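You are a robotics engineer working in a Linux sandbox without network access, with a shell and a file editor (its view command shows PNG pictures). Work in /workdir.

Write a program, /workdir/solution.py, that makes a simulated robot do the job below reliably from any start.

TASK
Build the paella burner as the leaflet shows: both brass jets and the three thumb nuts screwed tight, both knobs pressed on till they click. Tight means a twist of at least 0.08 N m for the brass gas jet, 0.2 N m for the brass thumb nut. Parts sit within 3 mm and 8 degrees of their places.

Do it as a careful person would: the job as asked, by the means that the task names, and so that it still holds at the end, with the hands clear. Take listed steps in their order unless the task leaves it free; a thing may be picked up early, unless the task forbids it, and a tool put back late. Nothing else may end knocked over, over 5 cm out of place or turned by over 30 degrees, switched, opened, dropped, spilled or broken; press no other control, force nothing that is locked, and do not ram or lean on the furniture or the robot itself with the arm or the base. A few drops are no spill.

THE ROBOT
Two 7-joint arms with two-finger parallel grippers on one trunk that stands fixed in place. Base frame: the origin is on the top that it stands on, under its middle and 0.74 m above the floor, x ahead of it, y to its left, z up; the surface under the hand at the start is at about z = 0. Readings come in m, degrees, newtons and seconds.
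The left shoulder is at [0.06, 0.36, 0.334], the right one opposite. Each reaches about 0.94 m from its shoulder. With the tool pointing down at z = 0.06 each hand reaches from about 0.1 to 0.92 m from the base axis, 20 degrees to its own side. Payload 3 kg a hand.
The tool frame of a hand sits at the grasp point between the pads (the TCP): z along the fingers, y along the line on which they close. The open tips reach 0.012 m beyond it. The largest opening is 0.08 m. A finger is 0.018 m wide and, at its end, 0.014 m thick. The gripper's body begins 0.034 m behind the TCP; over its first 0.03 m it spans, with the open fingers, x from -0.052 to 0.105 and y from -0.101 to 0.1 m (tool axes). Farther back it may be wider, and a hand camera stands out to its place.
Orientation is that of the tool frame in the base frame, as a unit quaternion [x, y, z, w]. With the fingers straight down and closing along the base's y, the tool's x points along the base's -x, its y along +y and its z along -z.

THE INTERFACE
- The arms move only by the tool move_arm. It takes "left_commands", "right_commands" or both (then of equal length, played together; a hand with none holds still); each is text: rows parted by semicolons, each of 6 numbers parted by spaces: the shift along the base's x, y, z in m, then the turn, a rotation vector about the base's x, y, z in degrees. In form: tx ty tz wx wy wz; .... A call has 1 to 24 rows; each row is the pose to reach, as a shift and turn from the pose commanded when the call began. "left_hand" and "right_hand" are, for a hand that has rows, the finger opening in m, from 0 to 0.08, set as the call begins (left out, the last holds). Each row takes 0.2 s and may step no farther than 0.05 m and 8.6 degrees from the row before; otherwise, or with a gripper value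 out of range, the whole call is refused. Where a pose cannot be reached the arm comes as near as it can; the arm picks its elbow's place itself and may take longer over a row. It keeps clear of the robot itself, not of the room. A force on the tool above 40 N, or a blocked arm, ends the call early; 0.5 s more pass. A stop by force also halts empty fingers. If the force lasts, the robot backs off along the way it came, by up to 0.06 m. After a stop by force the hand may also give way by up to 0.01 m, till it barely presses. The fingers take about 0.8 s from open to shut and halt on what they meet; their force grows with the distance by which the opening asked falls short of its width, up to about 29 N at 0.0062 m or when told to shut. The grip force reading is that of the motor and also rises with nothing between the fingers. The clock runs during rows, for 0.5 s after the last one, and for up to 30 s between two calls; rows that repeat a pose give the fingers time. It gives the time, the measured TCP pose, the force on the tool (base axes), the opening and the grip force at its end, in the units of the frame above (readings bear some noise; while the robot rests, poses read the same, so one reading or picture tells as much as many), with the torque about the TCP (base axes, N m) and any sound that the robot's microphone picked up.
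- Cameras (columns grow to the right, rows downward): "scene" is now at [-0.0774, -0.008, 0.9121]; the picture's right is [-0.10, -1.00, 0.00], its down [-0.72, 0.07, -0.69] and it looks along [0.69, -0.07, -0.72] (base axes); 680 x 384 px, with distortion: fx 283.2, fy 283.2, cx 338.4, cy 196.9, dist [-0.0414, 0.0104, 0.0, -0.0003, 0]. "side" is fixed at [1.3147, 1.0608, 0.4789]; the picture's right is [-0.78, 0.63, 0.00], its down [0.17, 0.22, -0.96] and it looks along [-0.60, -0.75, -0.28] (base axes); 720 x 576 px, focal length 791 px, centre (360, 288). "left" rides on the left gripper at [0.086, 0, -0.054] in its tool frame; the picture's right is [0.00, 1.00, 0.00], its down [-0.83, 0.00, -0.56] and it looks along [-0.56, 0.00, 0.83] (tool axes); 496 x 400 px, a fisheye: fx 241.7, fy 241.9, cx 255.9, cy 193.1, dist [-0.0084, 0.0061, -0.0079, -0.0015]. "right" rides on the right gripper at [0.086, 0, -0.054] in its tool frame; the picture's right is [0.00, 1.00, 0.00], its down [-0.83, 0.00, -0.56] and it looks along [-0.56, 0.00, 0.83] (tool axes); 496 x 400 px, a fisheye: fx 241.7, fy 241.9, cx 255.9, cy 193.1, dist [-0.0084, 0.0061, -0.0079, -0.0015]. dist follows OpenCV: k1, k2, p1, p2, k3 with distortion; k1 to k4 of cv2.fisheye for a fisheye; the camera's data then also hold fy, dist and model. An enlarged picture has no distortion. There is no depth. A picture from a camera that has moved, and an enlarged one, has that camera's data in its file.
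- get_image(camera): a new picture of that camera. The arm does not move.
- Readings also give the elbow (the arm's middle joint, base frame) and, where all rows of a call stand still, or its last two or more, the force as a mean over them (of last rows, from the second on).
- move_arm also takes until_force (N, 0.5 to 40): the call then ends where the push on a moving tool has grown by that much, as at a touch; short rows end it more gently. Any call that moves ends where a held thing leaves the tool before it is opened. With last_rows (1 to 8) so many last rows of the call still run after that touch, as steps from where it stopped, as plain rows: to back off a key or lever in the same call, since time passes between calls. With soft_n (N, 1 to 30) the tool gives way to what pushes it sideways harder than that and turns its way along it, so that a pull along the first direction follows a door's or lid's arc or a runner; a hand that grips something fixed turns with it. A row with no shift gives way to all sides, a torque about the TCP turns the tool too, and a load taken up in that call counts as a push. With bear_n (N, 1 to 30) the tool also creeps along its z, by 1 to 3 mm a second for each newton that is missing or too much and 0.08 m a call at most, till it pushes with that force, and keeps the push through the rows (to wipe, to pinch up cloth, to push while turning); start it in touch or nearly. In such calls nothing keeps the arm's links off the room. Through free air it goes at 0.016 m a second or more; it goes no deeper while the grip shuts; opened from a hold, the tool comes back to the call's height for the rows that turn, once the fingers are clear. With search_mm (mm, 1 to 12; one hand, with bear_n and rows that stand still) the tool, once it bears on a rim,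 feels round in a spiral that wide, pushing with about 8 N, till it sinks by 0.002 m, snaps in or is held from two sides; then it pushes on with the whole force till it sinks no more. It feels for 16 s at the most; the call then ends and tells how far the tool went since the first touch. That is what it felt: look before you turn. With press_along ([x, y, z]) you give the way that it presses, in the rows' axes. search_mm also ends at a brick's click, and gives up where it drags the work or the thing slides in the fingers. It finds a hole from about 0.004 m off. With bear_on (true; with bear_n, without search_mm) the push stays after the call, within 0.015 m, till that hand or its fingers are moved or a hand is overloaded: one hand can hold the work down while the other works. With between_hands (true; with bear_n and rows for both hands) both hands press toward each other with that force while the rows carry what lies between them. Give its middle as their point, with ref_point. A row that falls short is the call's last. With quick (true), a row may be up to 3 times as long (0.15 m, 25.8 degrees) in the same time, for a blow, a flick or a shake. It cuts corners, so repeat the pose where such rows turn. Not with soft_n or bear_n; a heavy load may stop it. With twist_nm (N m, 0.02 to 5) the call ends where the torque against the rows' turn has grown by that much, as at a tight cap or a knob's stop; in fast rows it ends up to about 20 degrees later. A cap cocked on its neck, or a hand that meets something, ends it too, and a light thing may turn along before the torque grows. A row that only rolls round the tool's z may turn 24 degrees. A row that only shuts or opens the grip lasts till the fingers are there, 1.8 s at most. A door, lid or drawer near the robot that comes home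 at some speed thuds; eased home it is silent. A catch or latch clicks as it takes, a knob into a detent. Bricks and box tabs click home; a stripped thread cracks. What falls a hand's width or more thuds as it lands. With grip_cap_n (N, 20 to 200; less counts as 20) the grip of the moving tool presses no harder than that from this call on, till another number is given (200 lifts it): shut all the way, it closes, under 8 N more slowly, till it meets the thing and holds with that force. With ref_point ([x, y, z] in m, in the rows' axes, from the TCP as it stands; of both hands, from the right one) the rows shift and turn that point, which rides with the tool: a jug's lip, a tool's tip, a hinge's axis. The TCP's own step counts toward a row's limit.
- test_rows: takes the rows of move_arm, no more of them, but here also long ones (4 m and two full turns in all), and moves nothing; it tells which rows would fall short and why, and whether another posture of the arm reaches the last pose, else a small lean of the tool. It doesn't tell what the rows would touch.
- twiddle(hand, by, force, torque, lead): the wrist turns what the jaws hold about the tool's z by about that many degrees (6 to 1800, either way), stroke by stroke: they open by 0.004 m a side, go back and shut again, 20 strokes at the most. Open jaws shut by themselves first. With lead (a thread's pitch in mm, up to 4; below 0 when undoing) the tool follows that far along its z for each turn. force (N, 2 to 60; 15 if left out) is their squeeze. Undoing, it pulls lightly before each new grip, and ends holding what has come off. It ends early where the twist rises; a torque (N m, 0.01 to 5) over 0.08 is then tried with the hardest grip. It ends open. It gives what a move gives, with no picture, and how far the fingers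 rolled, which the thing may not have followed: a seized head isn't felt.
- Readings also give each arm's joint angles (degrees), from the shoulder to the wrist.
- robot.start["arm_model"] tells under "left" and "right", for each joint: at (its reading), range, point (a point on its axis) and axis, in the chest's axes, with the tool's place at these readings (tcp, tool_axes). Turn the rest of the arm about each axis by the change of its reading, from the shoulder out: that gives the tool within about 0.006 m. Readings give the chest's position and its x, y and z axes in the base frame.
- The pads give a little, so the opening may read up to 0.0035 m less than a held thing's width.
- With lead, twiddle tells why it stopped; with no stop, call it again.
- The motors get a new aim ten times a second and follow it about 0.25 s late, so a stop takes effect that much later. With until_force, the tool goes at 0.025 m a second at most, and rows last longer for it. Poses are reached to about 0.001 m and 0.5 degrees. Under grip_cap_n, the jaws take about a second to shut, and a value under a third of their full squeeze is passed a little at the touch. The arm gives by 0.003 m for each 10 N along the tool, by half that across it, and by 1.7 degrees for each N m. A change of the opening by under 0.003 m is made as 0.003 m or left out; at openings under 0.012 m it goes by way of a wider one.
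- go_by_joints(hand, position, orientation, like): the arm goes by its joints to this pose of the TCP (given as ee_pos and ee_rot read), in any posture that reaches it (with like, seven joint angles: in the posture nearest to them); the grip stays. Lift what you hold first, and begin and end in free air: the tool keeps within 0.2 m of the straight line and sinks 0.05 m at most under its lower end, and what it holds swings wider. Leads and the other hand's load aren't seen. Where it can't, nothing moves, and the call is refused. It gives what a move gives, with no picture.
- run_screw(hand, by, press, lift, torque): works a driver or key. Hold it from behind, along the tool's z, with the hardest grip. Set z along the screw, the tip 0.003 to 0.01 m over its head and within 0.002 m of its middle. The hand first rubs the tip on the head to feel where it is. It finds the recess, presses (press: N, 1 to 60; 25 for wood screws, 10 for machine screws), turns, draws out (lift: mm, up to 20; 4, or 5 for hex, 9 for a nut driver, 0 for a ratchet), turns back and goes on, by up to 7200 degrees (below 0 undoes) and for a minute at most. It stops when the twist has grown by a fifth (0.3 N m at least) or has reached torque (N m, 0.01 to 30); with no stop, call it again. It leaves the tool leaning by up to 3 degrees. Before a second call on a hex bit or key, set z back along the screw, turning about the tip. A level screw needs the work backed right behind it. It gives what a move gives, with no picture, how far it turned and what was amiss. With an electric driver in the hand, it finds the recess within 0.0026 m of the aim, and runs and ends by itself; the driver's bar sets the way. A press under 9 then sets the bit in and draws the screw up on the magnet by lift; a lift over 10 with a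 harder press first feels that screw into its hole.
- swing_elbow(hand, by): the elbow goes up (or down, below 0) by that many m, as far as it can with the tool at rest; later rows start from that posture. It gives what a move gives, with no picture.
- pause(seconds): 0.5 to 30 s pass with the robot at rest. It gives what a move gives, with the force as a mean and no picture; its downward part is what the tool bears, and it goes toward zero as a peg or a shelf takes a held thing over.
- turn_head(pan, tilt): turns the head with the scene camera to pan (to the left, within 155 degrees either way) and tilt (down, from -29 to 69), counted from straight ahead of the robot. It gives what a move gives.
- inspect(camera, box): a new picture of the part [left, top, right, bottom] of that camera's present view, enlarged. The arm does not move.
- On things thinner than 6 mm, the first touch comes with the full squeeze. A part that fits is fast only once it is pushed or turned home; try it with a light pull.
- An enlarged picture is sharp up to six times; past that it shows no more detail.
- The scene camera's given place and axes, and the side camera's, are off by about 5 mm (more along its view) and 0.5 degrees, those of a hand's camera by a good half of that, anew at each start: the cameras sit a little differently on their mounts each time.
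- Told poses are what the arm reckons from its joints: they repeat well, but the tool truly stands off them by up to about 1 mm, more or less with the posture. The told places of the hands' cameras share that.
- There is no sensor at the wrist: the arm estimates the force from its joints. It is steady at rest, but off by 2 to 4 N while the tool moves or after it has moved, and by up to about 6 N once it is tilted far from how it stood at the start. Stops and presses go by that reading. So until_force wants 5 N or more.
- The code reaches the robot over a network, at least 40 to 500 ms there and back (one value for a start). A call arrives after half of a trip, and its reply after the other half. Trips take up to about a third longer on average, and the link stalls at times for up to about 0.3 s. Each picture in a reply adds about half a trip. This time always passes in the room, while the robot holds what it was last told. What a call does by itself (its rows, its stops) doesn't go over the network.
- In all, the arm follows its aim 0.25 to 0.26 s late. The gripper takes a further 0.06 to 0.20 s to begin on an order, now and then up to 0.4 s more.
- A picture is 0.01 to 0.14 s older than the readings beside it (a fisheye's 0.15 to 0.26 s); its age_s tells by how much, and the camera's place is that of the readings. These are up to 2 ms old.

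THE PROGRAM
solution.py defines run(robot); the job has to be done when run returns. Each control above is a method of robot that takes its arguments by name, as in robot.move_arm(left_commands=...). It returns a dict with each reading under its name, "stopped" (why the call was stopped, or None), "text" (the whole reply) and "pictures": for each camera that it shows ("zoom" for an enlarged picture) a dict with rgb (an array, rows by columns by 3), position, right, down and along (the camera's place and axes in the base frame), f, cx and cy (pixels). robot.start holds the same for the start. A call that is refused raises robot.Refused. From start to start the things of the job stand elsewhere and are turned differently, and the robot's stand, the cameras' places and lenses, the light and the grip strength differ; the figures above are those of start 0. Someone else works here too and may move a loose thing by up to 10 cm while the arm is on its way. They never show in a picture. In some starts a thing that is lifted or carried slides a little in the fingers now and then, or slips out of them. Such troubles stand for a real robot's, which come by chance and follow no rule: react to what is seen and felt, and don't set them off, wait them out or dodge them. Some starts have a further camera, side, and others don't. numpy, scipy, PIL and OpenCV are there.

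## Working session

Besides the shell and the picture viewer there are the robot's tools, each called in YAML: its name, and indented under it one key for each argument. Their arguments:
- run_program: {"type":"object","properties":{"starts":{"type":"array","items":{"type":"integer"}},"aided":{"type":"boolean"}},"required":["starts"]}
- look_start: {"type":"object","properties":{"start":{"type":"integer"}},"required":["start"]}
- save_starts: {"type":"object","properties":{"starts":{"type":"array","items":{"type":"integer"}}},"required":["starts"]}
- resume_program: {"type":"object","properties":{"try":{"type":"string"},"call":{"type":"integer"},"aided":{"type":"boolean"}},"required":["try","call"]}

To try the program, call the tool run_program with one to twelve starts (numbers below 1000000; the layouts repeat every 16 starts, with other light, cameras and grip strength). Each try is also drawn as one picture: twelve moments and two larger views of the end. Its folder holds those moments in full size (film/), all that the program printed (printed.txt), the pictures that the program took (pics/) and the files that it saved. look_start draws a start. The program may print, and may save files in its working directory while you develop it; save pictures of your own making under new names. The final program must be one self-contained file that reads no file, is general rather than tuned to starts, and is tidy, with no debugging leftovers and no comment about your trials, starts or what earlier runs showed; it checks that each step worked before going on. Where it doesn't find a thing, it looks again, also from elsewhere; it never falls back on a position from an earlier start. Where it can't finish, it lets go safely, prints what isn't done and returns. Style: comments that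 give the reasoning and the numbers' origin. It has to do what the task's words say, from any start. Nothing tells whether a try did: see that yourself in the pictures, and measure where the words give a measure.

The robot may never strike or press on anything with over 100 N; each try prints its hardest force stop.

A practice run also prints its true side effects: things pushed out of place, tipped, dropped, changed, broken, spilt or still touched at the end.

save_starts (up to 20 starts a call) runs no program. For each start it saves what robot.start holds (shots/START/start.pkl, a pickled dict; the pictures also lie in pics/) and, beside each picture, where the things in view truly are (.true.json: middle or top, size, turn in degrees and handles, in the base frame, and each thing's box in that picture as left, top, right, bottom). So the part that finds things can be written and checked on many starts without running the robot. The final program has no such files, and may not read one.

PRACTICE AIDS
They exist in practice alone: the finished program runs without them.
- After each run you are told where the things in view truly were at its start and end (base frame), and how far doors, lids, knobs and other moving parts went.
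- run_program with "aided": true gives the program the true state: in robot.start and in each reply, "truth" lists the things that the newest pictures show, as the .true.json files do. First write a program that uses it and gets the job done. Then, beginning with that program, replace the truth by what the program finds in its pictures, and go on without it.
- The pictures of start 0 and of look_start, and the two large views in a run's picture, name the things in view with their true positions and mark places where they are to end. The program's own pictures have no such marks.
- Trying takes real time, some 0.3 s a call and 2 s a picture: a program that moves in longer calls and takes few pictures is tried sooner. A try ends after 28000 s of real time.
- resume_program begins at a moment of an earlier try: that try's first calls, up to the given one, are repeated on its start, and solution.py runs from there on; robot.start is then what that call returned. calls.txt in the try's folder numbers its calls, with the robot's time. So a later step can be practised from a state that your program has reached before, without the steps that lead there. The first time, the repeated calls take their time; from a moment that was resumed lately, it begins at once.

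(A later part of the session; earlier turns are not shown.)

```bash
cd /workdir/src; wc -l *.py; cat mk.sh; cat a_shapes.py
```

```text
  359 a_shapes.py
  247 b_vision.py
  184 c_arm.py
  805 d_job.py
  145 z_debug.py
 1740 total
#!/bin/bash
# mk.sh 'extra python'  -> development build;  mk.sh final -> the program alone
cd /workdir/src
if [ "$1" = final ]; then cat a_shapes.py b_vision.py c_arm.py d_job.py > ../solution.py
else { cat a_shapes.py b_vision.py c_arm.py d_job.py z_debug.py; echo "$1"; } > ../solution.py; fi
python3 -m py_compile ../solution.py && wc -l ../solution.py
"""Builds the paella burner in the leaflet's order, guided by the two hand cameras.

Every thing has a mesh whose edges are fitted to enlarged pictures. Just before a part goes in,
it and the base are measured in the same pictures, so the errors of arm and camera cancel. It is
then lowered by touch, and looked at again once the hand has let go.

Lengths are in mm and angles in degrees; only Arm talks to the robot, in metres. A pose is a 4 x 4
matrix. A hand's frame has its origin at the TCP, z up the fingers, y along the line on which they
close and x pointing away from the camera.
"""
import functools
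import itertools
from dataclasses import dataclass

import cv2
import numpy as np
from numpy.linalg import inv, norm
from scipy.spatial import ConvexHull, cKDTree
from scipy.spatial.transform import Rotation


# ---------------------------------------------------------------------------------------- poses

def turn(vector):
    return Rotation.from_rotvec(vector, degrees=True).as_matrix()


def rotvec(matrix):
    return Rotation.from_matrix(matrix[:3, :3]).as_rotvec(degrees=True)


def frame(at=(0, 0, 0), yaw=0, lean=(0, 0, 0)):
    """The pose that is turned by yaw about the vertical, then leant by a rotation vector."""
    pose = np.eye(4)
    pose[:3, :3] = turn(lean) @ turn((0, 0, yaw))
    pose[:3, 3] = at
    return pose


def lean_of(pose):
    axis = np.cross((0, 0, 1), pose[:3, 2])
    size = norm(axis)
    return axis / size * np.degrees(np.arctan2(size, pose[2, 2])) if size > 1e-9 else np.zeros(3)


def yaw_of(pose):
    upright = turn(-lean_of(pose)) @ pose[:3, :3]
    return np.degrees(np.arctan2(upright[1, 0], upright[0, 0]))


def raised(pose, height):
    return frame((0, 0, height)) @ pose


def backed(hand, distance):
    """The pose drawn back along its own z."""
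    return hand @ frame((0, 0, distance))


def apply(pose, points):
    return points @ pose[:3, :3].T + pose[:3, 3]


def polar(radius, angle, z=0):
    return np.array([radius * np.cos(np.radians(angle)), radius * np.sin(np.radians(angle)), z])


def wrap(angle):
    return (angle + 180) % 360 - 180


# --------------------------------------------------------------------------------------- meshes

def loft(loops, closed=False):
    """The solid (corners, triangles) skinned over loops of equal length; closed makes a ring."""
    loops = np.asarray(loops, float)
    m, n = loops.shape[:2]
    i, j = np.mgrid[:m if closed else m - 1, :n].reshape(2, -1)
    a, b = i * n + j, i * n + (j + 1) % n
    c, d = (b + n) % (m * n), (a + n) % (m * n)
    corners, faces = loops.reshape(-1, 3), np.r_[np.c_[a, b, c], np.c_[a, c, d]]
    if not closed:
        k, last, hub = np.arange(n), (m - 1) * n, np.full(n, m * n)
        corners = np.r_[corners, loops[[0, -1]].mean(1)]
        faces = np.r_[faces, np.c_[hub, (k + 1) % n, k],
                      np.c_[hub + 1, last + k, last + (k + 1) % n]]
    outward = np.linalg.det(corners[faces]).sum() > 0
    return corners, faces if outward else faces[:, ::-1]


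def lathe(profile, at=(0, 0, 0), sides=28, closed=False):
    """A solid of revolution from (radius, z) pairs."""
    angles = np.arange(sides) * 360 / sides
    return loft([[polar(r, a, z) + at for a in angles] for r, z in profile], closed)


def oblong(half_x, half_y, z, at=(0, 0, 0), yaw=0):
    loop = [(half_x, half_y, z), (-half_x, half_y, z), (-half_x, -half_y, z), (half_x, -half_y, z)]
    return apply(frame(at, yaw), np.array(loop))


def block(half_x, half_y, bottom, top, at=(0, 0, 0), yaw=0):
    return loft([oblong(half_x, half_y, z, at, yaw) for z in (bottom, top)])


class Shape:
    """A triangle mesh. Its apparent width may be off by the share slack, an edge by play mm."""

    def __init__(self, solids, slack=0.001, play=0.3):
        starts = np.cumsum([0] + [len(corners) for corners, _ in solids])
        self.corners = np.concatenate([corners for corners, _ in solids])
        self.faces = np.concatenate([faces + start for (_, faces), start in zip(solids, starts)])
        self.slack, self.play = slack, play
        low, high = self.corners.min(0), self.corners.max(0)
        self.middle = (low + high) / 2
        self.radius = norm(self.corners - self.middle, axis=1).max()
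        triangles = self.corners[self.faces]
        self.centres = triangles.mean(1)
        self.areas = np.cross(triangles[:, 1] - triangles[:, 0], triangles[:, 2] - triangles[:, 0])
        # The solids are closed, so sorting lists every edge twice in a row, once for each face.
        pairs = np.sort(self.faces[:, [0, 1, 1, 2, 2, 0]].reshape(-1, 2), axis=1)
        order = np.lexsort(pairs.T)
        self.edges, self.sides = pairs[order][::2], (order // 3).reshape(-1, 2)
        normals = self.areas / norm(self.areas, axis=1, keepdims=True)
        # Facets that meet at under 28 degrees stand for a smooth surface and show no line.
        self.sharp = normals[self.sides].prod(1).sum(1) < np.cos(np.radians(28))

    def cloud(self):
        """Points about 3 mm apart along all edges, for keeping clear of the shape."""
        points = np.concatenate([np.linspace(a, b, int(norm(b - a) / 2) + 2)
                                 for a, b in self.corners[self.edges]])
        points = points[np.argsort(-points[:, 2])]
        return points[np.unique(np.round(points / 3), axis=0, return_index=True)[1]]

    def facing(self, eye):
        return ((eye - self.centres) * self.areas).sum(1)


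# -------------------------------------------------------------------------------------- the kit
# The kit's sizes were measured in enlarged pictures, to about 0.2 mm. The base's frame lies on
# the table under the middle of the disc, with x toward the valve box.

STUDS = ((40, -30), (88, 30))           # radius and bearing, of the small and the large ring
POSTS = (300, 60, 180)                  # bearings, at radius 122
GUARDS = (0, 120, 240)                  # bearings, at radius 135, with pins 33 degrees each way
SPINDLES = ((174, -35), (174, 35))


def base_shape():
    rim = [polar(145.9, a) for a in np.linspace(24.5, 335.5, 80)]
    rim = np.array(rim + [(160, -60.5, 0), (160, 60.5, 0)])
    solids = [loft([rim, rim + (0, 0, 8), 0.986 * rim + (0, 0, 10)])]
    # The valve box is 52 x 130 x 36.4, with its edges rounded by 4.
    arc = np.linspace(0, 90, 5)
    hubs = oblong(22, 60.8, 0, (173.9, 0, 0))
    levels = [(4, 0)] + [(0.1 + 3.9 * np.cos(a), 32.4 + 4 * np.sin(a)) for a in np.radians(arc)]
    solids.append(loft([[hub + polar(r, 90 * k + a, z) for k, hub in enumerate(hubs) for a in arc]
                        for r, z in levels]))
    for spot in SPINDLES:
        solids.append(lathe([(3.45, 36.4), (3.45, 46.2), (2.35, 48.4)], (*spot, 0), 20))
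    for radius, bearing in STUDS:
        at = polar(radius, bearing)
        solids.append(lathe([(11.5, 10), (11.5, 16.15), (10.65, 17)], at))
        solids.append(lathe([(2.9, 17), (2.9, 24.9), (2, 26)], at, 20))
        socket = [(9.85, 10), (9.85, 46.5), (9.35, 47), (6.95, 47), (5.7, 45.8), (5.7, 33)]
        solids += [lathe(socket, polar(radius, bearing + a)) for a in (120, 240)]
    for bearing in POSTS:
        at = polar(122, bearing)
        solids.append(lathe([(10.9, 10), (10.9, 64), (9.9, 65)], at))
        solids.append(block(5.5, 5.5, 65, 76.4, at, bearing))
        solids.append(lathe([(3, 76.4), (3, 87.4), (2, 89)], at, 20))
    for bearing in GUARDS:
        pin = [(3, 10), (3, 27.3), (1.4, 30)]
        solids += [lathe(pin, polar(135, bearing + a), 20) for a in (-33, 33)]
    return Shape(solids, slack=0.0003)


def ring_shapes(radius, ports):
    """The ring, the same without its ports, and its feet alone. x points to the spigot."""
    section = [(radius + x, 21 + z) for x, z, _ in (polar(8.9, a) for a in range(0, 360, 18))]
    tube = [lathe(section, sides=72, closed=True)]
    feet = [lathe([(10.8, 0), (11.65, 0.9), (11.65, 13)], (radius, 0, 0)),
            lathe([(15, 13), (15, 25), (14, 26)], (radius, 0, 0))]
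    for bearing in (120, 240):
        feet.append(lathe([(4.8, 0), (4.8, 12)], polar(radius, bearing), 16))
        feet.append(lathe([(8.6, 12), (8.6, 16)], polar(radius, bearing), 16))
    dots = [lathe([(1.15, 29.8), (1.15, 30)], polar(radius, 360 * k / ports), 8)
            for k in range(ports)]
    return Shape(tube + feet + dots), Shape(tube + feet), Shape(feet)


def rest_shape():
    """The origin lies under the square hole, and x points to the tall block."""
    head = loft([oblong(h, h, z) for h, z in ((6.4, 0), (11.75, 0), (11.75, 11.6), (6.4, 11.6))],
                closed=True)
    sections = ((11.75, 11.75, 11.4), (37.6, 37.6, 11.4), (40, 39.9, 35.4), (65.6, 69.6, 35.4))
    arm = loft([[(foot, -5.8, 0), (foot, 5.8, 0), (top, 5.8, z), (top, -5.8, z)]
                for foot, top, z in sections])
    return Shape([head, arm], slack=0.003)


def along_guard(angle):
    """The shift and turn along a guard's arc, which is one of radius 135."""
    return frame(polar(135, angle) - (135, 0, 0), angle)


def guard_shapes():
    """The guard, and its sleeves alone. The origin lies under its middle; x is the convex side."""
    section = np.array(((-1.55, 0, 0), (1.55, 0, 0), (1.55, 0, 70), (-1.55, 0, 70)))
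    plate = loft([apply(along_guard(a), section) for a in np.linspace(-30.6, 30.6, 25)])
    tube = [(3.65, 0), (7.15, 0), (7.15, 29.2), (3.65, 29.2)]
    sleeves = [lathe(tube, along_guard(a)[:3, 3], closed=True) for a in (-33, 33)]
    return Shape([plate] + sleeves), Shape(sleeves)


# Jet, nut and knob have flutes 6 % deep: they get their mean radius, and slack for the rest.
JET_SHAPE = Shape([lathe([(7.3, 0), (7.35, 13.8), (2.95, 20), (0.9, 20), (0.9, 19)])], slack=0.02)
NUT_SHAPE = Shape([lathe([(3.33, 0.8), (4.15, 0), (7.4, 0), (8, 0.6), (8, 3.5), (11.6, 3.5),
                          (12.6, 4.7), (12.6, 13.8), (11.5, 15), (4.15, 15), (3.33, 14.2)],
                         sides=36, closed=True)], slack=0.003)
KNOB_SHAPE = Shape([lathe([(3.6, 12), (3.6, 0.9), (4.5, 0), (15.9, 0), (14.9, 19), (12.7, 21)],
                          sides=36)], slack=0.008, play=0.5)
# The collar is the same either way up: its air holes lie at half height.
COLLAR_SHAPE = Shape([lathe([(12.5, 1), (13.5, 0), (16, 0), (16.5, 0.5), (16.5, 36.5), (16, 37),
                             (13.5, 37), (12.5, 36)], sides=36, closed=True)], slack=0.002)
BASE_SHAPE = base_shape()


@dataclass(eq=False)
class Grasp:
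    pose: np.ndarray        # of the hand, in the part's frame
    width: float            # between the pads
    firm: bool = True       # good for fitting the part, not just for moving it aside

    @property
    def wide(self):
        return min(self.width + 8, 80)


@dataclass(eq=False)
class Kind:
    name: str
    shape: Shape
    colour: str
    seats: list             # where such parts end, in the base's frame
    entry: float            # height over the seat at which the part is clear of the base
    grasps: list
    symmetry: int = 360     # a turn by this much about its axis changes nothing
    catch: float = 0        # height over the seat at which a thread or a clip takes it
    screws: bool = False
    feet: tuple = ((0, 0, 0),)      # the points that have to meet something on the base
    rough: Shape = None     # the shape without fine detail, for a first fit
    twins: list = None      # moves, in its own frame, after which it looks nearly the same
    key: Shape = None       # the little that tells these apart
    falls: tuple = ()       # the leans at which it can come to rest after a fall
    holds: tuple = ()       # the grasps for it then

    def __post_init__(self):
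        self.rough = self.rough or self.shape
        # The ways in which it can rest on a floor, with its middle over the origin; upright first.
        self.stances = []
        for lean in ((0, 0, 0), *self.falls):
            x, y, _ = turn(lean) @ self.shape.middle
            self.stances.append(frame((-x, -y, -(self.shape.corners @ turn(lean)[2]).min()), 0, lean))

    @property
    def round(self):
        return self.symmetry < 360


def all_round(height, width):
    return [Grasp(frame((0, 0, height), yaw), width) for yaw in range(0, 360, 10)]


def both_ways(at, yaw, width, firm=True):
    return [Grasp(frame(at, yaw + half), width, firm) for half in (0, 180)]


def holds(at, yaw, lean, width):
    """The two grasps of a hand that comes from the side or from below."""
    return [Grasp(frame(at, yaw + half, lean), width, False) for half in (0, 180)]


def rolling(radius, height, inverted=None):
    """A round part on its side, or upside down, is taken by its foot, at these heights of the TCP.

    That leaves its top for the other hand.
    """
    at = (max(14.5 - radius, 5), 0, height)     # the fingertips pass its axis, short of the floor
    falls = [(0, -90, 0)]
    fallen = holds(at, 0, (0, 90, 0), 2 * radius) + holds(at, 0, (0, 112, 0), 2 * radius)
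    if inverted is not None:
        falls.append((180, 0, 0))
        for yaw in range(0, 180, 20):
            fallen += holds((0, 0, inverted), yaw, (180, 0, 0), 2 * radius)
    return {'falls': falls, 'holds': fallen}


def ring_kind(name, stud, ports, light):
    radius, bearing = stud
    shape, rough, key = ring_shapes(radius, ports)
    # The boss over the spigot has the only upright walls, which keep the ring from drooping.
    # A light ring can be moved by its round tube too.
    grasps = both_ways((radius, 0, 26.5), 90, 30)
    for angle in range(60, 301, 30) if light else ():
        grasps += both_ways(polar(radius, angle, 26.5), angle + 90, 18.5, firm=False)
    return Kind(name, shape, 'dark', [frame((0, 0, 35), bearing)], 12, grasps,
                feet=[polar(radius, a) for a in (0, 120, 240)], rough=rough,
                twins=[frame(yaw=a) for a in range(0, 360, 3)], key=key)


def rest_kind():
    # Held by its head, with the block away from the camera, a rest hides neither hole nor post.
    # Held by the block's top it could pivot, but there the palm clears a guard that stands near.
    grasps = ([Grasp(frame((0, 0, 14.5)), 23.5)] + both_ways((52, 0, 38.5), 0, 12, firm=False)
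              + both_ways((54.6, 0, 38.5), 90, 30, firm=False))
    # On its side it is taken by the head, and upside down, where it slants, by the block.
    fallen = holds((50, 0, -2), 0, (0, 155, 0), 12)
    for side in (-1, 1):
        fallen += holds((-2.5, 14 * side, 5.8), 0, (-90 * side, 0, 0), 11.6)
        fallen += holds((0, 19 * side, 5.8), 90, (-90 * side, 0, 0), 23.5)
    return Kind('pan rest', rest_shape(), 'dark', [frame(polar(122, a, 66), a + 180) for a in POSTS],
                23, grasps, falls=[(90, 9, 0), (-90, 9, 0), (0, -155, 0)], holds=fallen)


def guard_kind():
    shape, key = guard_shapes()
    grasps = [grasp for a in (0, -5, 5, -12, 12) for grasp in
              both_ways(along_guard(a)[:3, 3] + (0, 0, 64), a + 90, 3, firm=abs(a) < 10)]
    # Lying on either face it is taken from edge to edge, near one end and leaning toward that end,
    # so that the other hand finds room along the top edge.
    fallen = holds((0, 0, 6), 90, (180, 0, 0), 3)
    places = ((1, 12), (1, 18), (-1, 25))       # the face that is up, and the angle along the arc
    for (face, angle), end, splay in itertools.product(places, (-1, 1), (6, 20)):
        pose = frame(along_guard(angle * end)[:3, 3] + (5 * face, 0, 35), splay * face * end)
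        fallen += [Grasp(pose @ hold.pose, 70, False)
                   for hold in holds((0, 0, 0), 90, (0, 90 * face, 0), 70)]
    return Kind('wind guard', shape, 'steel', [frame(polar(135, a, 10), a) for a in GUARDS], 20,
                grasps, feet=[along_guard(a)[:3, 3] for a in (-33, 33)],
                twins=[along_guard(a) for a in np.arange(-20, 20.1, 0.8)], key=key,
                falls=[(0, -100, 0), (0, 90, 0), (0, 180, 0)], holds=fallen)


# In the leaflet's order.
KINDS = (
    Kind('jet', JET_SHAPE, 'brass', [frame(polar(r, a, 17)) for r, a in STUDS], 9,
         all_round(16, 14.5), symmetry=10, catch=3, screws=True, **rolling(7.25, -3)),
    Kind('air collar', COLLAR_SHAPE, 'steel', [frame(polar(r, a, 10)) for r, a in STUDS], 27,
         all_round(34, 33), symmetry=90, **rolling(16.5, 6)),
    ring_kind('small ring', STUDS[0], 28, light=True),
    ring_kind('large ring', STUDS[1], 61, light=False),
    rest_kind(),
    Kind('thumb nut', NUT_SHAPE, 'brass', [frame(polar(122, a, 77.5)) for a in POSTS], 12,
         all_round(16.5, 24), symmetry=10, catch=5.5, screws=True, **rolling(12, 3, 0.5)),
    guard_kind(),
    Kind('knob', KNOB_SHAPE, 'red', [frame((*spot, 36.4)) for spot in SPINDLES], 12,
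         all_round(18, 30.5), symmetry=10, catch=1.5, **rolling(15.3, 4, 3)),
)
```

```bash
cd /workdir/src; cat b_vision.py; cat z_debug.py
```

```text
# --------------------------------------------------------------------------------------- seeing

def gripper_shape(opening):
    """What the fingers and the palm hide from the hand's own camera."""
    fingers = [loft([oblong(9.5, 8, -10, (0, side * (opening / 2 + 7.5), 0)),
                     oblong(10, 9, 9, (0, side * (opening / 2 + 8.5), 0)),
                     oblong(13, 15, 37, (0, side * (opening / 2 + 14.5), 0))]) for side in (-1, 1)]
    return Shape(fingers + [block(27, 105, 35, 80)])


class View:
    """An enlarged picture from a hand's camera, with the hand's pose at that moment."""

    def __init__(self, picture, hand, mount, opening):
        self.rgb, self.hand, self.mount = picture['rgb'], hand, mount
        self.f = picture['f']
        self.centre = np.array([picture['cx'], picture['cy']]) - 0.5
        self.size = np.array(self.rgb.shape[1::-1])
        self.gripper = (gripper_shape(opening), hand)
        # The square root evens out the grain, and lifts edges that lie in the shade.
        self.levels = [cv2.GaussianBlur(16 * np.sqrt(self.rgb.astype(np.float32) + 4), (0, 0), 0.8)]
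        for _ in range(4):
            self.levels.append(cv2.pyrDown(self.levels[-1]))
        self.floors = [max(1.5, 2.5 * np.median(norm(np.diff(level, axis=1), axis=2)) / 3 ** 0.5)
                       for level in self.levels]
        self.nearness = functools.cache(self.nearness)

    @property
    def camera(self):
        return self.hand @ self.mount

    def project(self, points):
        """Pixels and depths."""
        camera = self.camera
        local = (points - camera[:3, 3]) @ camera[:3, :3]
        return local[..., :2] / np.maximum(local[..., 2:], 1) * self.f + self.centre, local[..., 2]

    def shows(self, points, margin=4):
        pixels, depths = self.project(points)
        return ((pixels > margin) & (pixels < self.size - 1 - margin)).all(-1) & (depths > 20)

    def scale(self, point):
        """Pixels per mm at that point."""
        return self.f / max(self.project(point)[1], 20)

    def hidden(self, points, bodies):
        """Which points lie more than a mm behind one of these (shape, pose)."""
        pixels, depths = self.project(points)
        result = np.zeros(len(points), bool)
        for shape, pose in bodies if len(points) else ():
            corners, ranges = self.project(apply(pose, shape.corners))
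            faces = shape.faces[shape.facing(apply(inv(pose), self.camera[:3, 3])) > 0]
            low, high, near = corners[faces].min(1), corners[faces].max(1), ranges[faces].min(1)
            keep = ((near > 5) & (near < depths.max()) & (high > pixels.min(0)).all(1)
                    & (low < pixels.max(0)).all(1))
            faces, low, high = faces[keep], low[keep], high[keep]
            u, v = pixels[:, :1], pixels[:, 1:]
            i, j = np.nonzero((u >= low[:, 0]) & (u <= high[:, 0])
                              & (v >= low[:, 1]) & (v <= high[:, 1]))
            arms = corners[faces[j]] - pixels[i, None]
            a, b = arms[:, [1, 2, 0]], arms[:, [2, 0, 1]]
            shares = a[..., 0] * b[..., 1] - a[..., 1] * b[..., 0]
            shares /= shares.sum(1, keepdims=True) + 1e-12
            covered = (shares / ranges[faces[j]]).sum(1) * (depths[i] - 1.2) > 1
            result[i[(shares >= 0).all(1) & covered]] = True
        return result

    def outline(self, shape, pose, others=(), spacing=4.0):
        """Points on the shape's visible contours and creases, and their normals in the picture."""
        corners = apply(pose, shape.corners)
        pixels, depths = self.project(corners)
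        first, second = (shape.facing(apply(inv(pose), self.camera[:3, 3])) > 0)[shape.sides].T
        edges = shape.edges[(first != second) | (shape.sharp & first & second)]
        ends = pixels[edges]
        edges = edges[(depths[edges] > 20).all(1) & (ends.max(1) > 0).all(1)
                      & (ends.min(1) < self.size).all(1)]
        runs = pixels[edges[:, 1]] - pixels[edges[:, 0]]
        lengths = norm(runs, axis=1)
        marks = np.r_[0, np.cumsum(lengths)]
        along = np.arange(spacing / 2, marks[-1], spacing)
        k = np.searchsorted(marks, along) - 1
        share = ((along - marks[k]) / lengths[k])[:, None]
        points = corners[edges[k, 0]] * (1 - share) + corners[edges[k, 1]] * share
        normals = runs[k, ::-1] * (-1, 1) / lengths[k, None]
        keep = self.shows(points)
        keep[keep] = ~self.hidden(points[keep], [(shape, pose), self.gripper, *others])
        return points[keep], normals[keep]

    def edges_near(self, pixels, normals, reach):
        """Offset along each normal to the likeliest edge within reach pixels, and its strength."""
        level = int(np.clip(np.ceil(np.log2(reach / 7)), 0, 4))
        pixels, reach = pixels / 2 ** level, reach / 2 ** level
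        steps = np.arange(-reach - 1.5, reach + 1.51, 0.5)
        profile = 0
        for aside in (-1.5, 0, 1.5):
            line = pixels + aside * normals[:, ::-1] * (-1, 1)
            where = (line[:, None] + steps[:, None] * normals[:, None]).astype(np.float32)
            profile = profile + cv2.remap(self.levels[level], where, None, cv2.INTER_CUBIC,
                                          borderMode=cv2.BORDER_REPLICATE) / 3
        slope = norm(profile[:, 2:] - profile[:, :-2], axis=2) / 3 ** 0.5
        before, here, after, steps = slope[:, :-2], slope[:, 1:-1], slope[:, 2:], steps[2:-2]
        peaks = (here >= before) & (here > after) & (here > self.floors[level])
        merit = peaks * np.sqrt(here) * np.exp(-0.5 * (steps / (0.6 * reach)) ** 2)
        best = np.arange(len(pixels)), merit.argmax(1)
        a, b, c = before[best], here[best], after[best]
        offsets = steps[best[1]] + 0.25 * (a - c) / np.minimum(a - 2 * b + c, -1e-6)
        return offsets * 2 ** level, b * peaks[best]

    def nearness(self, level):
        """For eight directions, how near each pixel is to an edge that faces that way."""
        image = self.levels[level]
        dx, dy = (cv2.Sobel(image, cv2.CV_32F, *order) for order in ((1, 0), (0, 1)))
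        floor = 8 * self.floors[level]                      # Sobel's kernel sums to 8
        edges = cv2.Canny(dx.astype(np.int16), dy.astype(np.int16), floor, 1.6 * floor,
                          L2gradient=True) > 0
        facing = np.degrees(np.arctan2((2 * dx * dy).sum(2), (dx * dx - dy * dy).sum(2)))
        gaps = [cv2.distanceTransform(np.uint8(~(edges & (abs(wrap(facing - 45 * k)) < 45))),
                                      cv2.DIST_L2, 3) for k in range(8)]
        return np.exp(-0.5 * (np.minimum(gaps, 20) / 1.8) ** 2)

    def colours(self):
        """Masks of the kit's colours, with the light table taken for grey."""
        image = cv2.GaussianBlur(self.rgb.astype(np.float32), (0, 0), 1) + 6
        light = image.sum(2) >= np.percentile(image.sum(2), 60)
        r, g, b = np.moveaxis(image / np.median(image[light], axis=0), 2, 0)
        red, blue = r > 1.35 * g, b > 1.45 * r
        brass = ~red & (np.minimum(r, g) > 1.25 * b)
        steel = ~(red | blue | brass)
        glare = (self.rgb.max(2) > 235) & (g > 1.2)         # bleaches a face of any colour
        return {'red': red | glare, 'blue': blue, 'brass': brass | glare, 'steel': steel,
                'dark': steel & (g < 0.62)}

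    def surface(self, shape, pose, count):
        """Points spread evenly over what the camera sees of the shape."""
        seen = np.maximum(shape.facing(apply(inv(pose), self.camera[:3, 3])), 0)
        faces = np.searchsorted(np.cumsum(seen), (np.arange(count) + 0.5) / count * seen.sum())
        return apply(pose, shape.centres[faces])

    def read(self, image, points, *layer, level=0):
        """The values of an image at these points; 0 outside it."""
        pixels = self.project(points)[0]
        inside = ((pixels >= 0) & (pixels <= self.size - 1)).all(-1)
        limit = np.array(image.shape[:-3:-1]) - 1
        u, v = np.moveaxis(np.clip(pixels / 2 ** level + 0.5, 0, limit).astype(int), -1, 0)
        return image[(*layer, v, u)] * inside

    def colour_shares(self, shape, pose, colour, others=()):
        """The share of the shape's near side that is in view, and of that, the share so coloured."""
        points = self.surface(shape, pose, 60)
        points = points[self.shows(points) & ~self.hidden(points, [self.gripper, *others])]
        return len(points) / 60, self.read(self.colours[colour], points).sum() / max(len(points), 1)

    def match(self, shape, pose, shifts, step, others=(), colour=None):
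        """For each shift of the pose, the share of its outline that lies near fitting edges."""
        scale = self.scale(apply(pose, shape.middle))
        level = int(np.clip(np.round(np.log2(step * scale / 3)), 0, 4))
        points, normals = self.outline(shape, pose, others, max(3, shape.radius * scale / 20))
        scores = np.zeros(len(shifts))
        if len(points) < 8:
            return scores
        ways = np.round(np.degrees(np.arctan2(normals[:, 1], normals[:, 0])) / 22.5).astype(int) % 8
        alive = np.arange(len(shifts))
        if colour:
            surface = self.surface(shape, pose, 6) + shifts[:, None]
            alive = alive[self.read(self.colours[colour], surface).mean(1) >= 0.5]
        # A few points weed out nine shifts in ten, and the rest are scored in full.
        for count in (20, 160):
            some = np.unique(np.linspace(0, len(points) - 1, count).astype(int))
            alive = alive[np.argsort(-scores[alive])[:None if count == 20 else len(shifts) // 10 + 50]]
            scores[:] = 0
            scores[alive] = self.read(self.nearness(level), points[some] + shifts[alive, None],
                                      ways[some], level=level).mean(1)
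        return scores


def levers(gradients, points, axes):
    """How residuals change with shifts along these axes and turns about them."""
    spin = np.radians(np.cross(points - axes[:3, 3], gradients))
    return np.c_[gradients @ axes[:3, :3], spin @ axes[:3, :3]]


def nudged(pose, change, axes):
    """The pose after a shift along these axes and a turn about them."""
    return axes @ frame(change[:3], 0, change[3:6]) @ inv(axes) @ pose


def fit(shape, pose, views, spread, reaches, others=(), axes=None, mount_spread=(1e-6,) * 6):
    """Pulls the shape's outline onto the edges in the views.

    spread tells how far the pose may be off: three shifts and three turns along axes, which are
    upright at the shape's origin if not given. Edges are sought within each of reaches (mm) in
    turn. With mount_spread, the camera's mount is corrected as well, in place. Returns the pose
    and the share of the outline that then lies on an edge, or None for it if too little shows.
    """
    axes = frame(pose[:3, 3]) if axes is None else axes
    stiffness = 1 / np.r_[spread, mount_spread, shape.slack] ** 2
    total = np.zeros(13)
    quality = None
    for reach in reaches:
        rows, offsets, weights, widths, tolerances = [], [], [], [], []
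        for view in views:
            points, normals = view.outline(shape, pose, others, 3 if shape.radius < 30 else 5)
            if len(points) < 10:
                continue
            pixels, depths = view.project(points)
            scale = view.f / np.median(depths)
            width = max(reach * scale, 2.5)
            offset, strength = view.edges_near(pixels, normals, width)
            slant = (normals * (pixels - view.centre)).sum(1)
            gradients = np.c_[normals * view.f, -slant] / depths[:, None] @ view.camera[:3, :3].T
            swell = (apply(inv(pose), points) * (1, 1, 0)) @ pose[:3, :3].T
            rows.append(np.c_[levers(gradients, points, axes), -levers(gradients, points, view.camera),
                              (gradients * swell).sum(1)])
            offsets.append(offset)
            # Neighbouring points err alike, so each counts as good to 2 pixels or 0.4 mm only.
            weights.append(strength / (strength + 4) / max(2, 0.4 * scale) ** 2)
            widths.append(np.full(len(points), 0.3 * width))
            tolerances.append(np.full(len(points), max(1, shape.play * scale)))
        if not rows:
            return pose, None
        rows, offsets, weights, widths, tolerances = map(
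            np.concatenate, (rows, offsets, weights, widths, tolerances))
        change = np.zeros(13)
        for softness in (3, 2, 1.5, 1, 1, 1):
            trust = weights / (1 + ((offsets - rows @ change) / (softness * widths)) ** 2) ** 2
            change = np.linalg.solve(rows.T @ (rows * trust[:, None]) + np.diag(stiffness),
                                     rows.T @ (trust * offsets) - stiffness * total)
        total[:12] += change[:12]
        pose = nudged(pose, change, axes)
        if max(mount_spread) > 1e-6:
            views[0].mount[:] = views[0].mount @ frame(change[6:9], 0, change[9:12])
        quality = ((weights > 0) & (abs(offsets - rows @ change) < tolerances)).mean()
    return pose, quality


def best_fit(shape, starts, views, spread, reaches, others=(), axes=None):
    """The best of the fits from these starts, which are tried till one is beyond doubt."""
    best = starts[0], 0
    for start in starts:
        pose, quality = fit(shape, start, views, spread, reaches, others, axes)
        best = max(best, (pose, quality or 0), key=lambda result: result[1])
        if best[1] > 0.8:
            break
    return best


# ===== development hooks =====
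import pickle, time, sys, traceback, os
from PIL import Image
np.set_printoptions(precision=2, suppress=True, linewidth=200)
DBG = dict(calls=0, views=0, fits=0, t=0, verbose=True)
NAMES = {id(BASE_SHAPE): 'base'}
for _k in KINDS:
    NAMES[id(_k.shape)] = _k.name
    if _k.rough is not _k.shape: NAMES[id(_k.rough)] = _k.name + '~'
def show(T): return '(%.2f %.2f %.2f) yaw %.2f lean (%.2f %.2f)' % (*T[:3, 3], yaw_of(T), *lean_of(T)[:2])
import builtins
def print(*a, **k):
    with open('log.txt', 'a') as f: builtins.print(*a, file=f)
    if str(a[0]).startswith(('Trying', 'Not done', 'The ', 'real', 'Trace', '!')): builtins.print('[%d]' % DBG['calls'], *[str(x)[:110] if not str(x).startswith('Trace') else x for x in a])
def say(*a): print('[%d %.0fs]' % (DBG['calls'], DBG['t']), *a)
_call = Arm.call
def call(self, name, **k):
    DBG['calls'] += 1
    r = _call(self, name, **k)
    if 't' in r: DBG['t'] = r['t']
    extra = [l for l in r['text'].split('\n') if l and not l.startswith(('stops so far', 'left', 'right', 'chest', 'head', 't:'))] if name != 'inspect' else []
    if name != 'inspect' and (r['stopped'] or extra or DBG.get('all')):
        s = self.side
        say(name, s, {a: b for a, b in k.items() if 'commands' not in a}, show(self.pose), 'w %.1f' % self.opening, 'F', r[s + '_wrist_force'], 'T', r[s + '_wrist_torque'], extra)
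    if name != 'inspect': self.q = r[self.side + '_joint angles']; self.last = r
    if name == 'inspect': self.picture = r['pictures']['zoom']
    return r
Arm.call = call
_look = Arm.look
def look(self, point, radius):
    v = _look(self, point, radius); DBG['views'] += 1; v.n = DBG['calls']
    pickle.dump(dict(picture={k: self.picture[k] for k in ('rgb', 'f', 'cx', 'cy')}, hand=v.hand, mount=v.mount.copy(), opening=self.opening, side=self.side, point=point, radius=radius), open('v%04d.pkl' % v.n, 'wb'))
    return v
Arm.look = look
_fit = fit
FITS = []
QUIET = []
def fit(shape, pose, views, spread, reaches, others=(), axes=None, **k):
    p, q = _fit(shape, pose, views, spread, reaches, others, axes, **k)
    name = NAMES.get(id(shape), '?'); who = '/'.join(n for n in [sys._getframe(i).f_code.co_name for i in (1, 2, 3, 4)] if n not in ('g', 'best_fit', 'fit'))[:40]
    FITS.append(dict(name=name, start=pose, pose=p, q=q, views=[v.n for v in views], spread=spread, reaches=reaches, axes=axes, who=who, mount=views[0].mount.copy(), others=[(NAMES.get(id(s)), T) for s, T in others]))
    if (reaches[-1] <= 0.8 or shape is BASE_SHAPE) and sys._getframe(1).f_code.co_name != 'best_fit':
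        if 'detect' not in who and ('survey' not in who or (q or 0) < 0.6) or (q or 0) > 0.6 and 'detect' in who and DBG.get('detect'):
            say('  fit#%d' % (len(FITS) - 1), who, name, [v.n for v in views], show(p), 'q', q and round(q, 2))
    return p, q
_best = best_fit
def best_fit(shape, starts, views, spread, reaches, others=(), axes=None):
    n = len(FITS); p, q = _best(shape, starts, views, spread, reaches, others, axes)
    i = max(range(n, len(FITS)), key=lambda i: FITS[i]['q'] or 0)
    if 'detect' not in FITS[i]['who'] and 'survey' not in FITS[i]['who']: say('  fit#%d' % i, '(%d of %d)' % (i - n, len(FITS) - n), sys._getframe(1).f_code.co_name, NAMES.get(id(shape)), [v.n for v in views], show(p if sys._getframe(1).f_code.co_name != 'measure_held' else inv(axes) @ p), 'q', round(q, 2))
    return p, q
def snapshot(job):
    P = lambda p: (p.kind.name, p.pose)
    L = lambda h: h and dict(arm=h.arm.side, part=P(h.part), grasp=[*h.part.kind.grasps, *h.part.kind.holds, h.grasp].index(h.grasp), target=h.target, seat=h.seat, fastened=h.fastened, onward=h.onward and [*h.part.kind.grasps, h.onward].index(h.onward))
    return dict(calls=DBG['calls'], base=job.base, loose=[P(p) for p in job.loose], built={(k.name, s): p.pose for (k, s), p in job.built.items()}, trays=[t.points[t.vertices] for t in job.trays], hints=job.hints,
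                held=L(job.held), placed=L(job.placed), snags=job.snags, flags=[(a.asked, a.calibrated) for a in job.arms],
                arms=[(a.aim, a.mount, a.told_mount, {k: v for k, v in a.lens.items()}) for a in job.arms])
def restore(job, s):
    K = {k.name: k for k in KINDS}
    DBG['calls'] = s['calls']; job.base = s['base']; job.hints = s['hints']; job.trays = [ConvexHull(p) for p in s.get('trays', [])]; job.snags = s.get('snags', 0); job.swept = not s['hints']
    job.loose = [Part(K[n], T) for n, T in s['loose']]; job.built = {(K[n], i): Part(K[n], T) for (n, i), T in s['built'].items()}
    for a, (aim, m, tm, lens), f in zip(job.arms, s['arms'], s.get('flags', [(None, True)] * 2)): a.aim, a.mount, a.told_mount, a.lens = aim, m, tm, lens; a.asked, a.calibrated = f
    L = lambda h: h and Plan(1, job.arms[h['arm'] == 'left'], Part(K[h['part'][0]], h['part'][1]), [*K[h['part'][0]].grasps, *K[h['part'][0]].holds][h['grasp']], h['target'], h['seat'], None if h.get('onward') is None else K[h['part'][0]].grasps[h['onward']], h.get('fastened', False))
    job.held, job.placed = L(s['held']), L(s.get('placed'))
def checkpoint(job, tag):
    say('== checkpoint', tag); pickle.dump(snapshot(job), open('c%04d.pkl' % DBG['calls'], 'wb')); pickle.dump(FITS, open('fits.pkl', 'wb'))
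def _wrap(name, before=None, after=None):
    f = getattr(Job, name)
    def g(self, *a, **k):
        if before: before(self, *a)
        r = f(self, *a, **k)
        if after: after(self, r, *a)
        return r
    setattr(Job, name, g)
class Halt(BaseException): pass
def _before_step(job):
    tag = 'secure' if job.placed else 'held' if job.held else 'fetch ' + job.due[0].name
    checkpoint(job, tag)
    if STOP and STOP(job): raise Halt()
    if SABOTAGE and job.trays is not None and all(a.calibrated for a in job.arms) and not job.held and not job.placed:
        todo = DBG.setdefault('sabotage', SABOTAGE(job))
        if job.due[0].name in todo:
            k = todo.pop(job.due[0].name); print('! sabotage', job.due[0].name, k if isinstance(k, int) else 'drop'); (sabotage(job, job.due[0], k) if isinstance(k, int) else k(job)); checkpoint(job, 'sabotaged')
def drop(shift, height, lean=(0, 0, 0), yaw=0):
    def f(job):
        kind = job.due[0]; job.find_parts(kind); plan = job.plan(kind); part = plan.part; arm = plan.arm
        job.pick(plan); at = raised(arm.aim, -15); job.rise(arm)
        s = at[:3, :3] @ np.r_[shift, 0] if kind.name.endswith('ring') else np.r_[shift, 0]
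        arm.move(frame(at[:3, 3] + s + (0, 0, height), yaw_of(at) + yaw, lean), step=10, guard=8)
        arm.grip(plan.grasp.width + 20); job.held = None; job.miss(arm.pose[:3, 3]); job.rise(arm); say('dropped', kind.name, show(arm.pose))
    return f
_wrap('take', lambda job, p, *a: job.held and say('meeting', [a.joints for a in job.arms]))
_straighten = Arm.straighten
def straighten(self, goal):
    q = self.joints; _straighten(self, goal); say('straighten', self.side, q, self.joints, show(self.pose))
Arm.straighten = straighten
def sabotage(job, kind, k):
    job.find_parts(kind); plans = []
    for part in [p for p in job.loose if p.kind is kind and not p.fallen]:
        for arm, other in (job.arms, job.arms[::-1]):
            for grasp, taking in zip(kind.grasps, job.rate(arm, part, part.pose)):
                g = Grasp(shy(kind, grasp), grasp.width)
                for hold in kind.holds if taking > 0 else ():
                    if (kind.stances[k] @ hold.pose)[2, 2] < 0.9: continue
                    pose = meeting(arm, g, hold)
                    room = min(clearance(g.pose, g, apply(hold.pose, hand_cloud(hold.width))) - 1, 7, arm.ease(pose @ g.pose) / 3, other.ease(pose @ hold.pose) / 3)
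                    if room > 0: plans.append((room * taking, Plan(room, arm, part, g, inv(job.base) @ part.pose, onward=Grasp(backed(hold.pose, -4 * kind.round), hold.width, False)), hold))
    if not plans: print('! no sabotage plan'); return
    _, plan, hold = max(plans, key=lambda p: p[0]); part = plan.part
    try: job.pick(plan); job.hand_over()
    except Snag: job.held and job.held.arm.opening < 0.5 or print('! sabotage broke'); raise
    job.held.grasp = hold
    job.held = job.shift_plan(part); arm = job.held.arm; job.set_down(); say('laid', show(part.pose)); job.rise(arm)
    job.travel(arm, backed(arm.aim, -(arm.aim[2, 3] - 60))); arm.look(part.middle, kind.shape.radius + 10); job.forget(part); job.rise(arm)
_wrap('advance', _before_step)
_wrap('recover', lambda job: checkpoint(job, 'RECOVER'))
_wrap('pick', lambda job, p: say('pick', p.part.kind.name, p.arm.side, 'seat', p.seat, 'merit %.1f' % p.merit, 'onward' if p.onward else '', show(p.part.pose @ p.grasp.pose), '->', show(job.base @ p.target @ p.grasp.pose)),
      lambda job, r, p: say('picked w %.1f' % p.arm.opening, show(p.part.pose), 'q', p.arm.q, 'grip', p.arm.last[p.arm.side + '_gripper_force']))
_detect = Job.detect
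def detect(self, kind, views, *a):
    n = len(self.loose); t = time.process_time(); _detect(self, kind, views, *a)
    say('  detect', kind.name, [v.n for v in views], '%.0fs' % (time.process_time() - t), ['%s q %.2f%s' % (show(p.pose), p.quality, ' FALLEN' * p.fallen) for p in self.loose[n:]])
Job.detect = detect
_wrap('calibrate', None, lambda job, r, arm: say('mount', arm.side, (inv(arm.told_mount) @ arm.mount)[:3, 3], rotvec(inv(arm.told_mount) @ arm.mount), show(arm.mount)))
_wrap('park', None, lambda job, r, arm: getattr(arm, 'q', None) and arm.q != DBG.get(arm.side) and (DBG.update({arm.side: arm.q}), say('parked', arm.side, arm.q)))
_run = run
def run(robot):
    t0 = time.time()
    if RESUME:
        s = pickle.load(open(RESUME, 'rb'))
        class R:
            def __getattr__(self, n): return getattr(robot, n)
        r = R(); r.start = dict(robot.start); r.start['pictures'] = {'right': s['arms'][0][3], 'left': s['arms'][1][3]}
        init = Job.__init__
        def init2(job, _): init(job, r); restore(job, s)
        Job.__init__ = init2
    try: _run(robot)
    except Halt: say('halted')
    except Exception: print(traceback.format_exc())
    pickle.dump(FITS, open('fits.pkl', 'wb')); print('real time %.0f cpu %.0f views %d t %.0f' % (time.time() - t0, time.process_time(), DBG['views'], DBG['t']))
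RESUME = None
STOP = None
SABOTAGE = None
```

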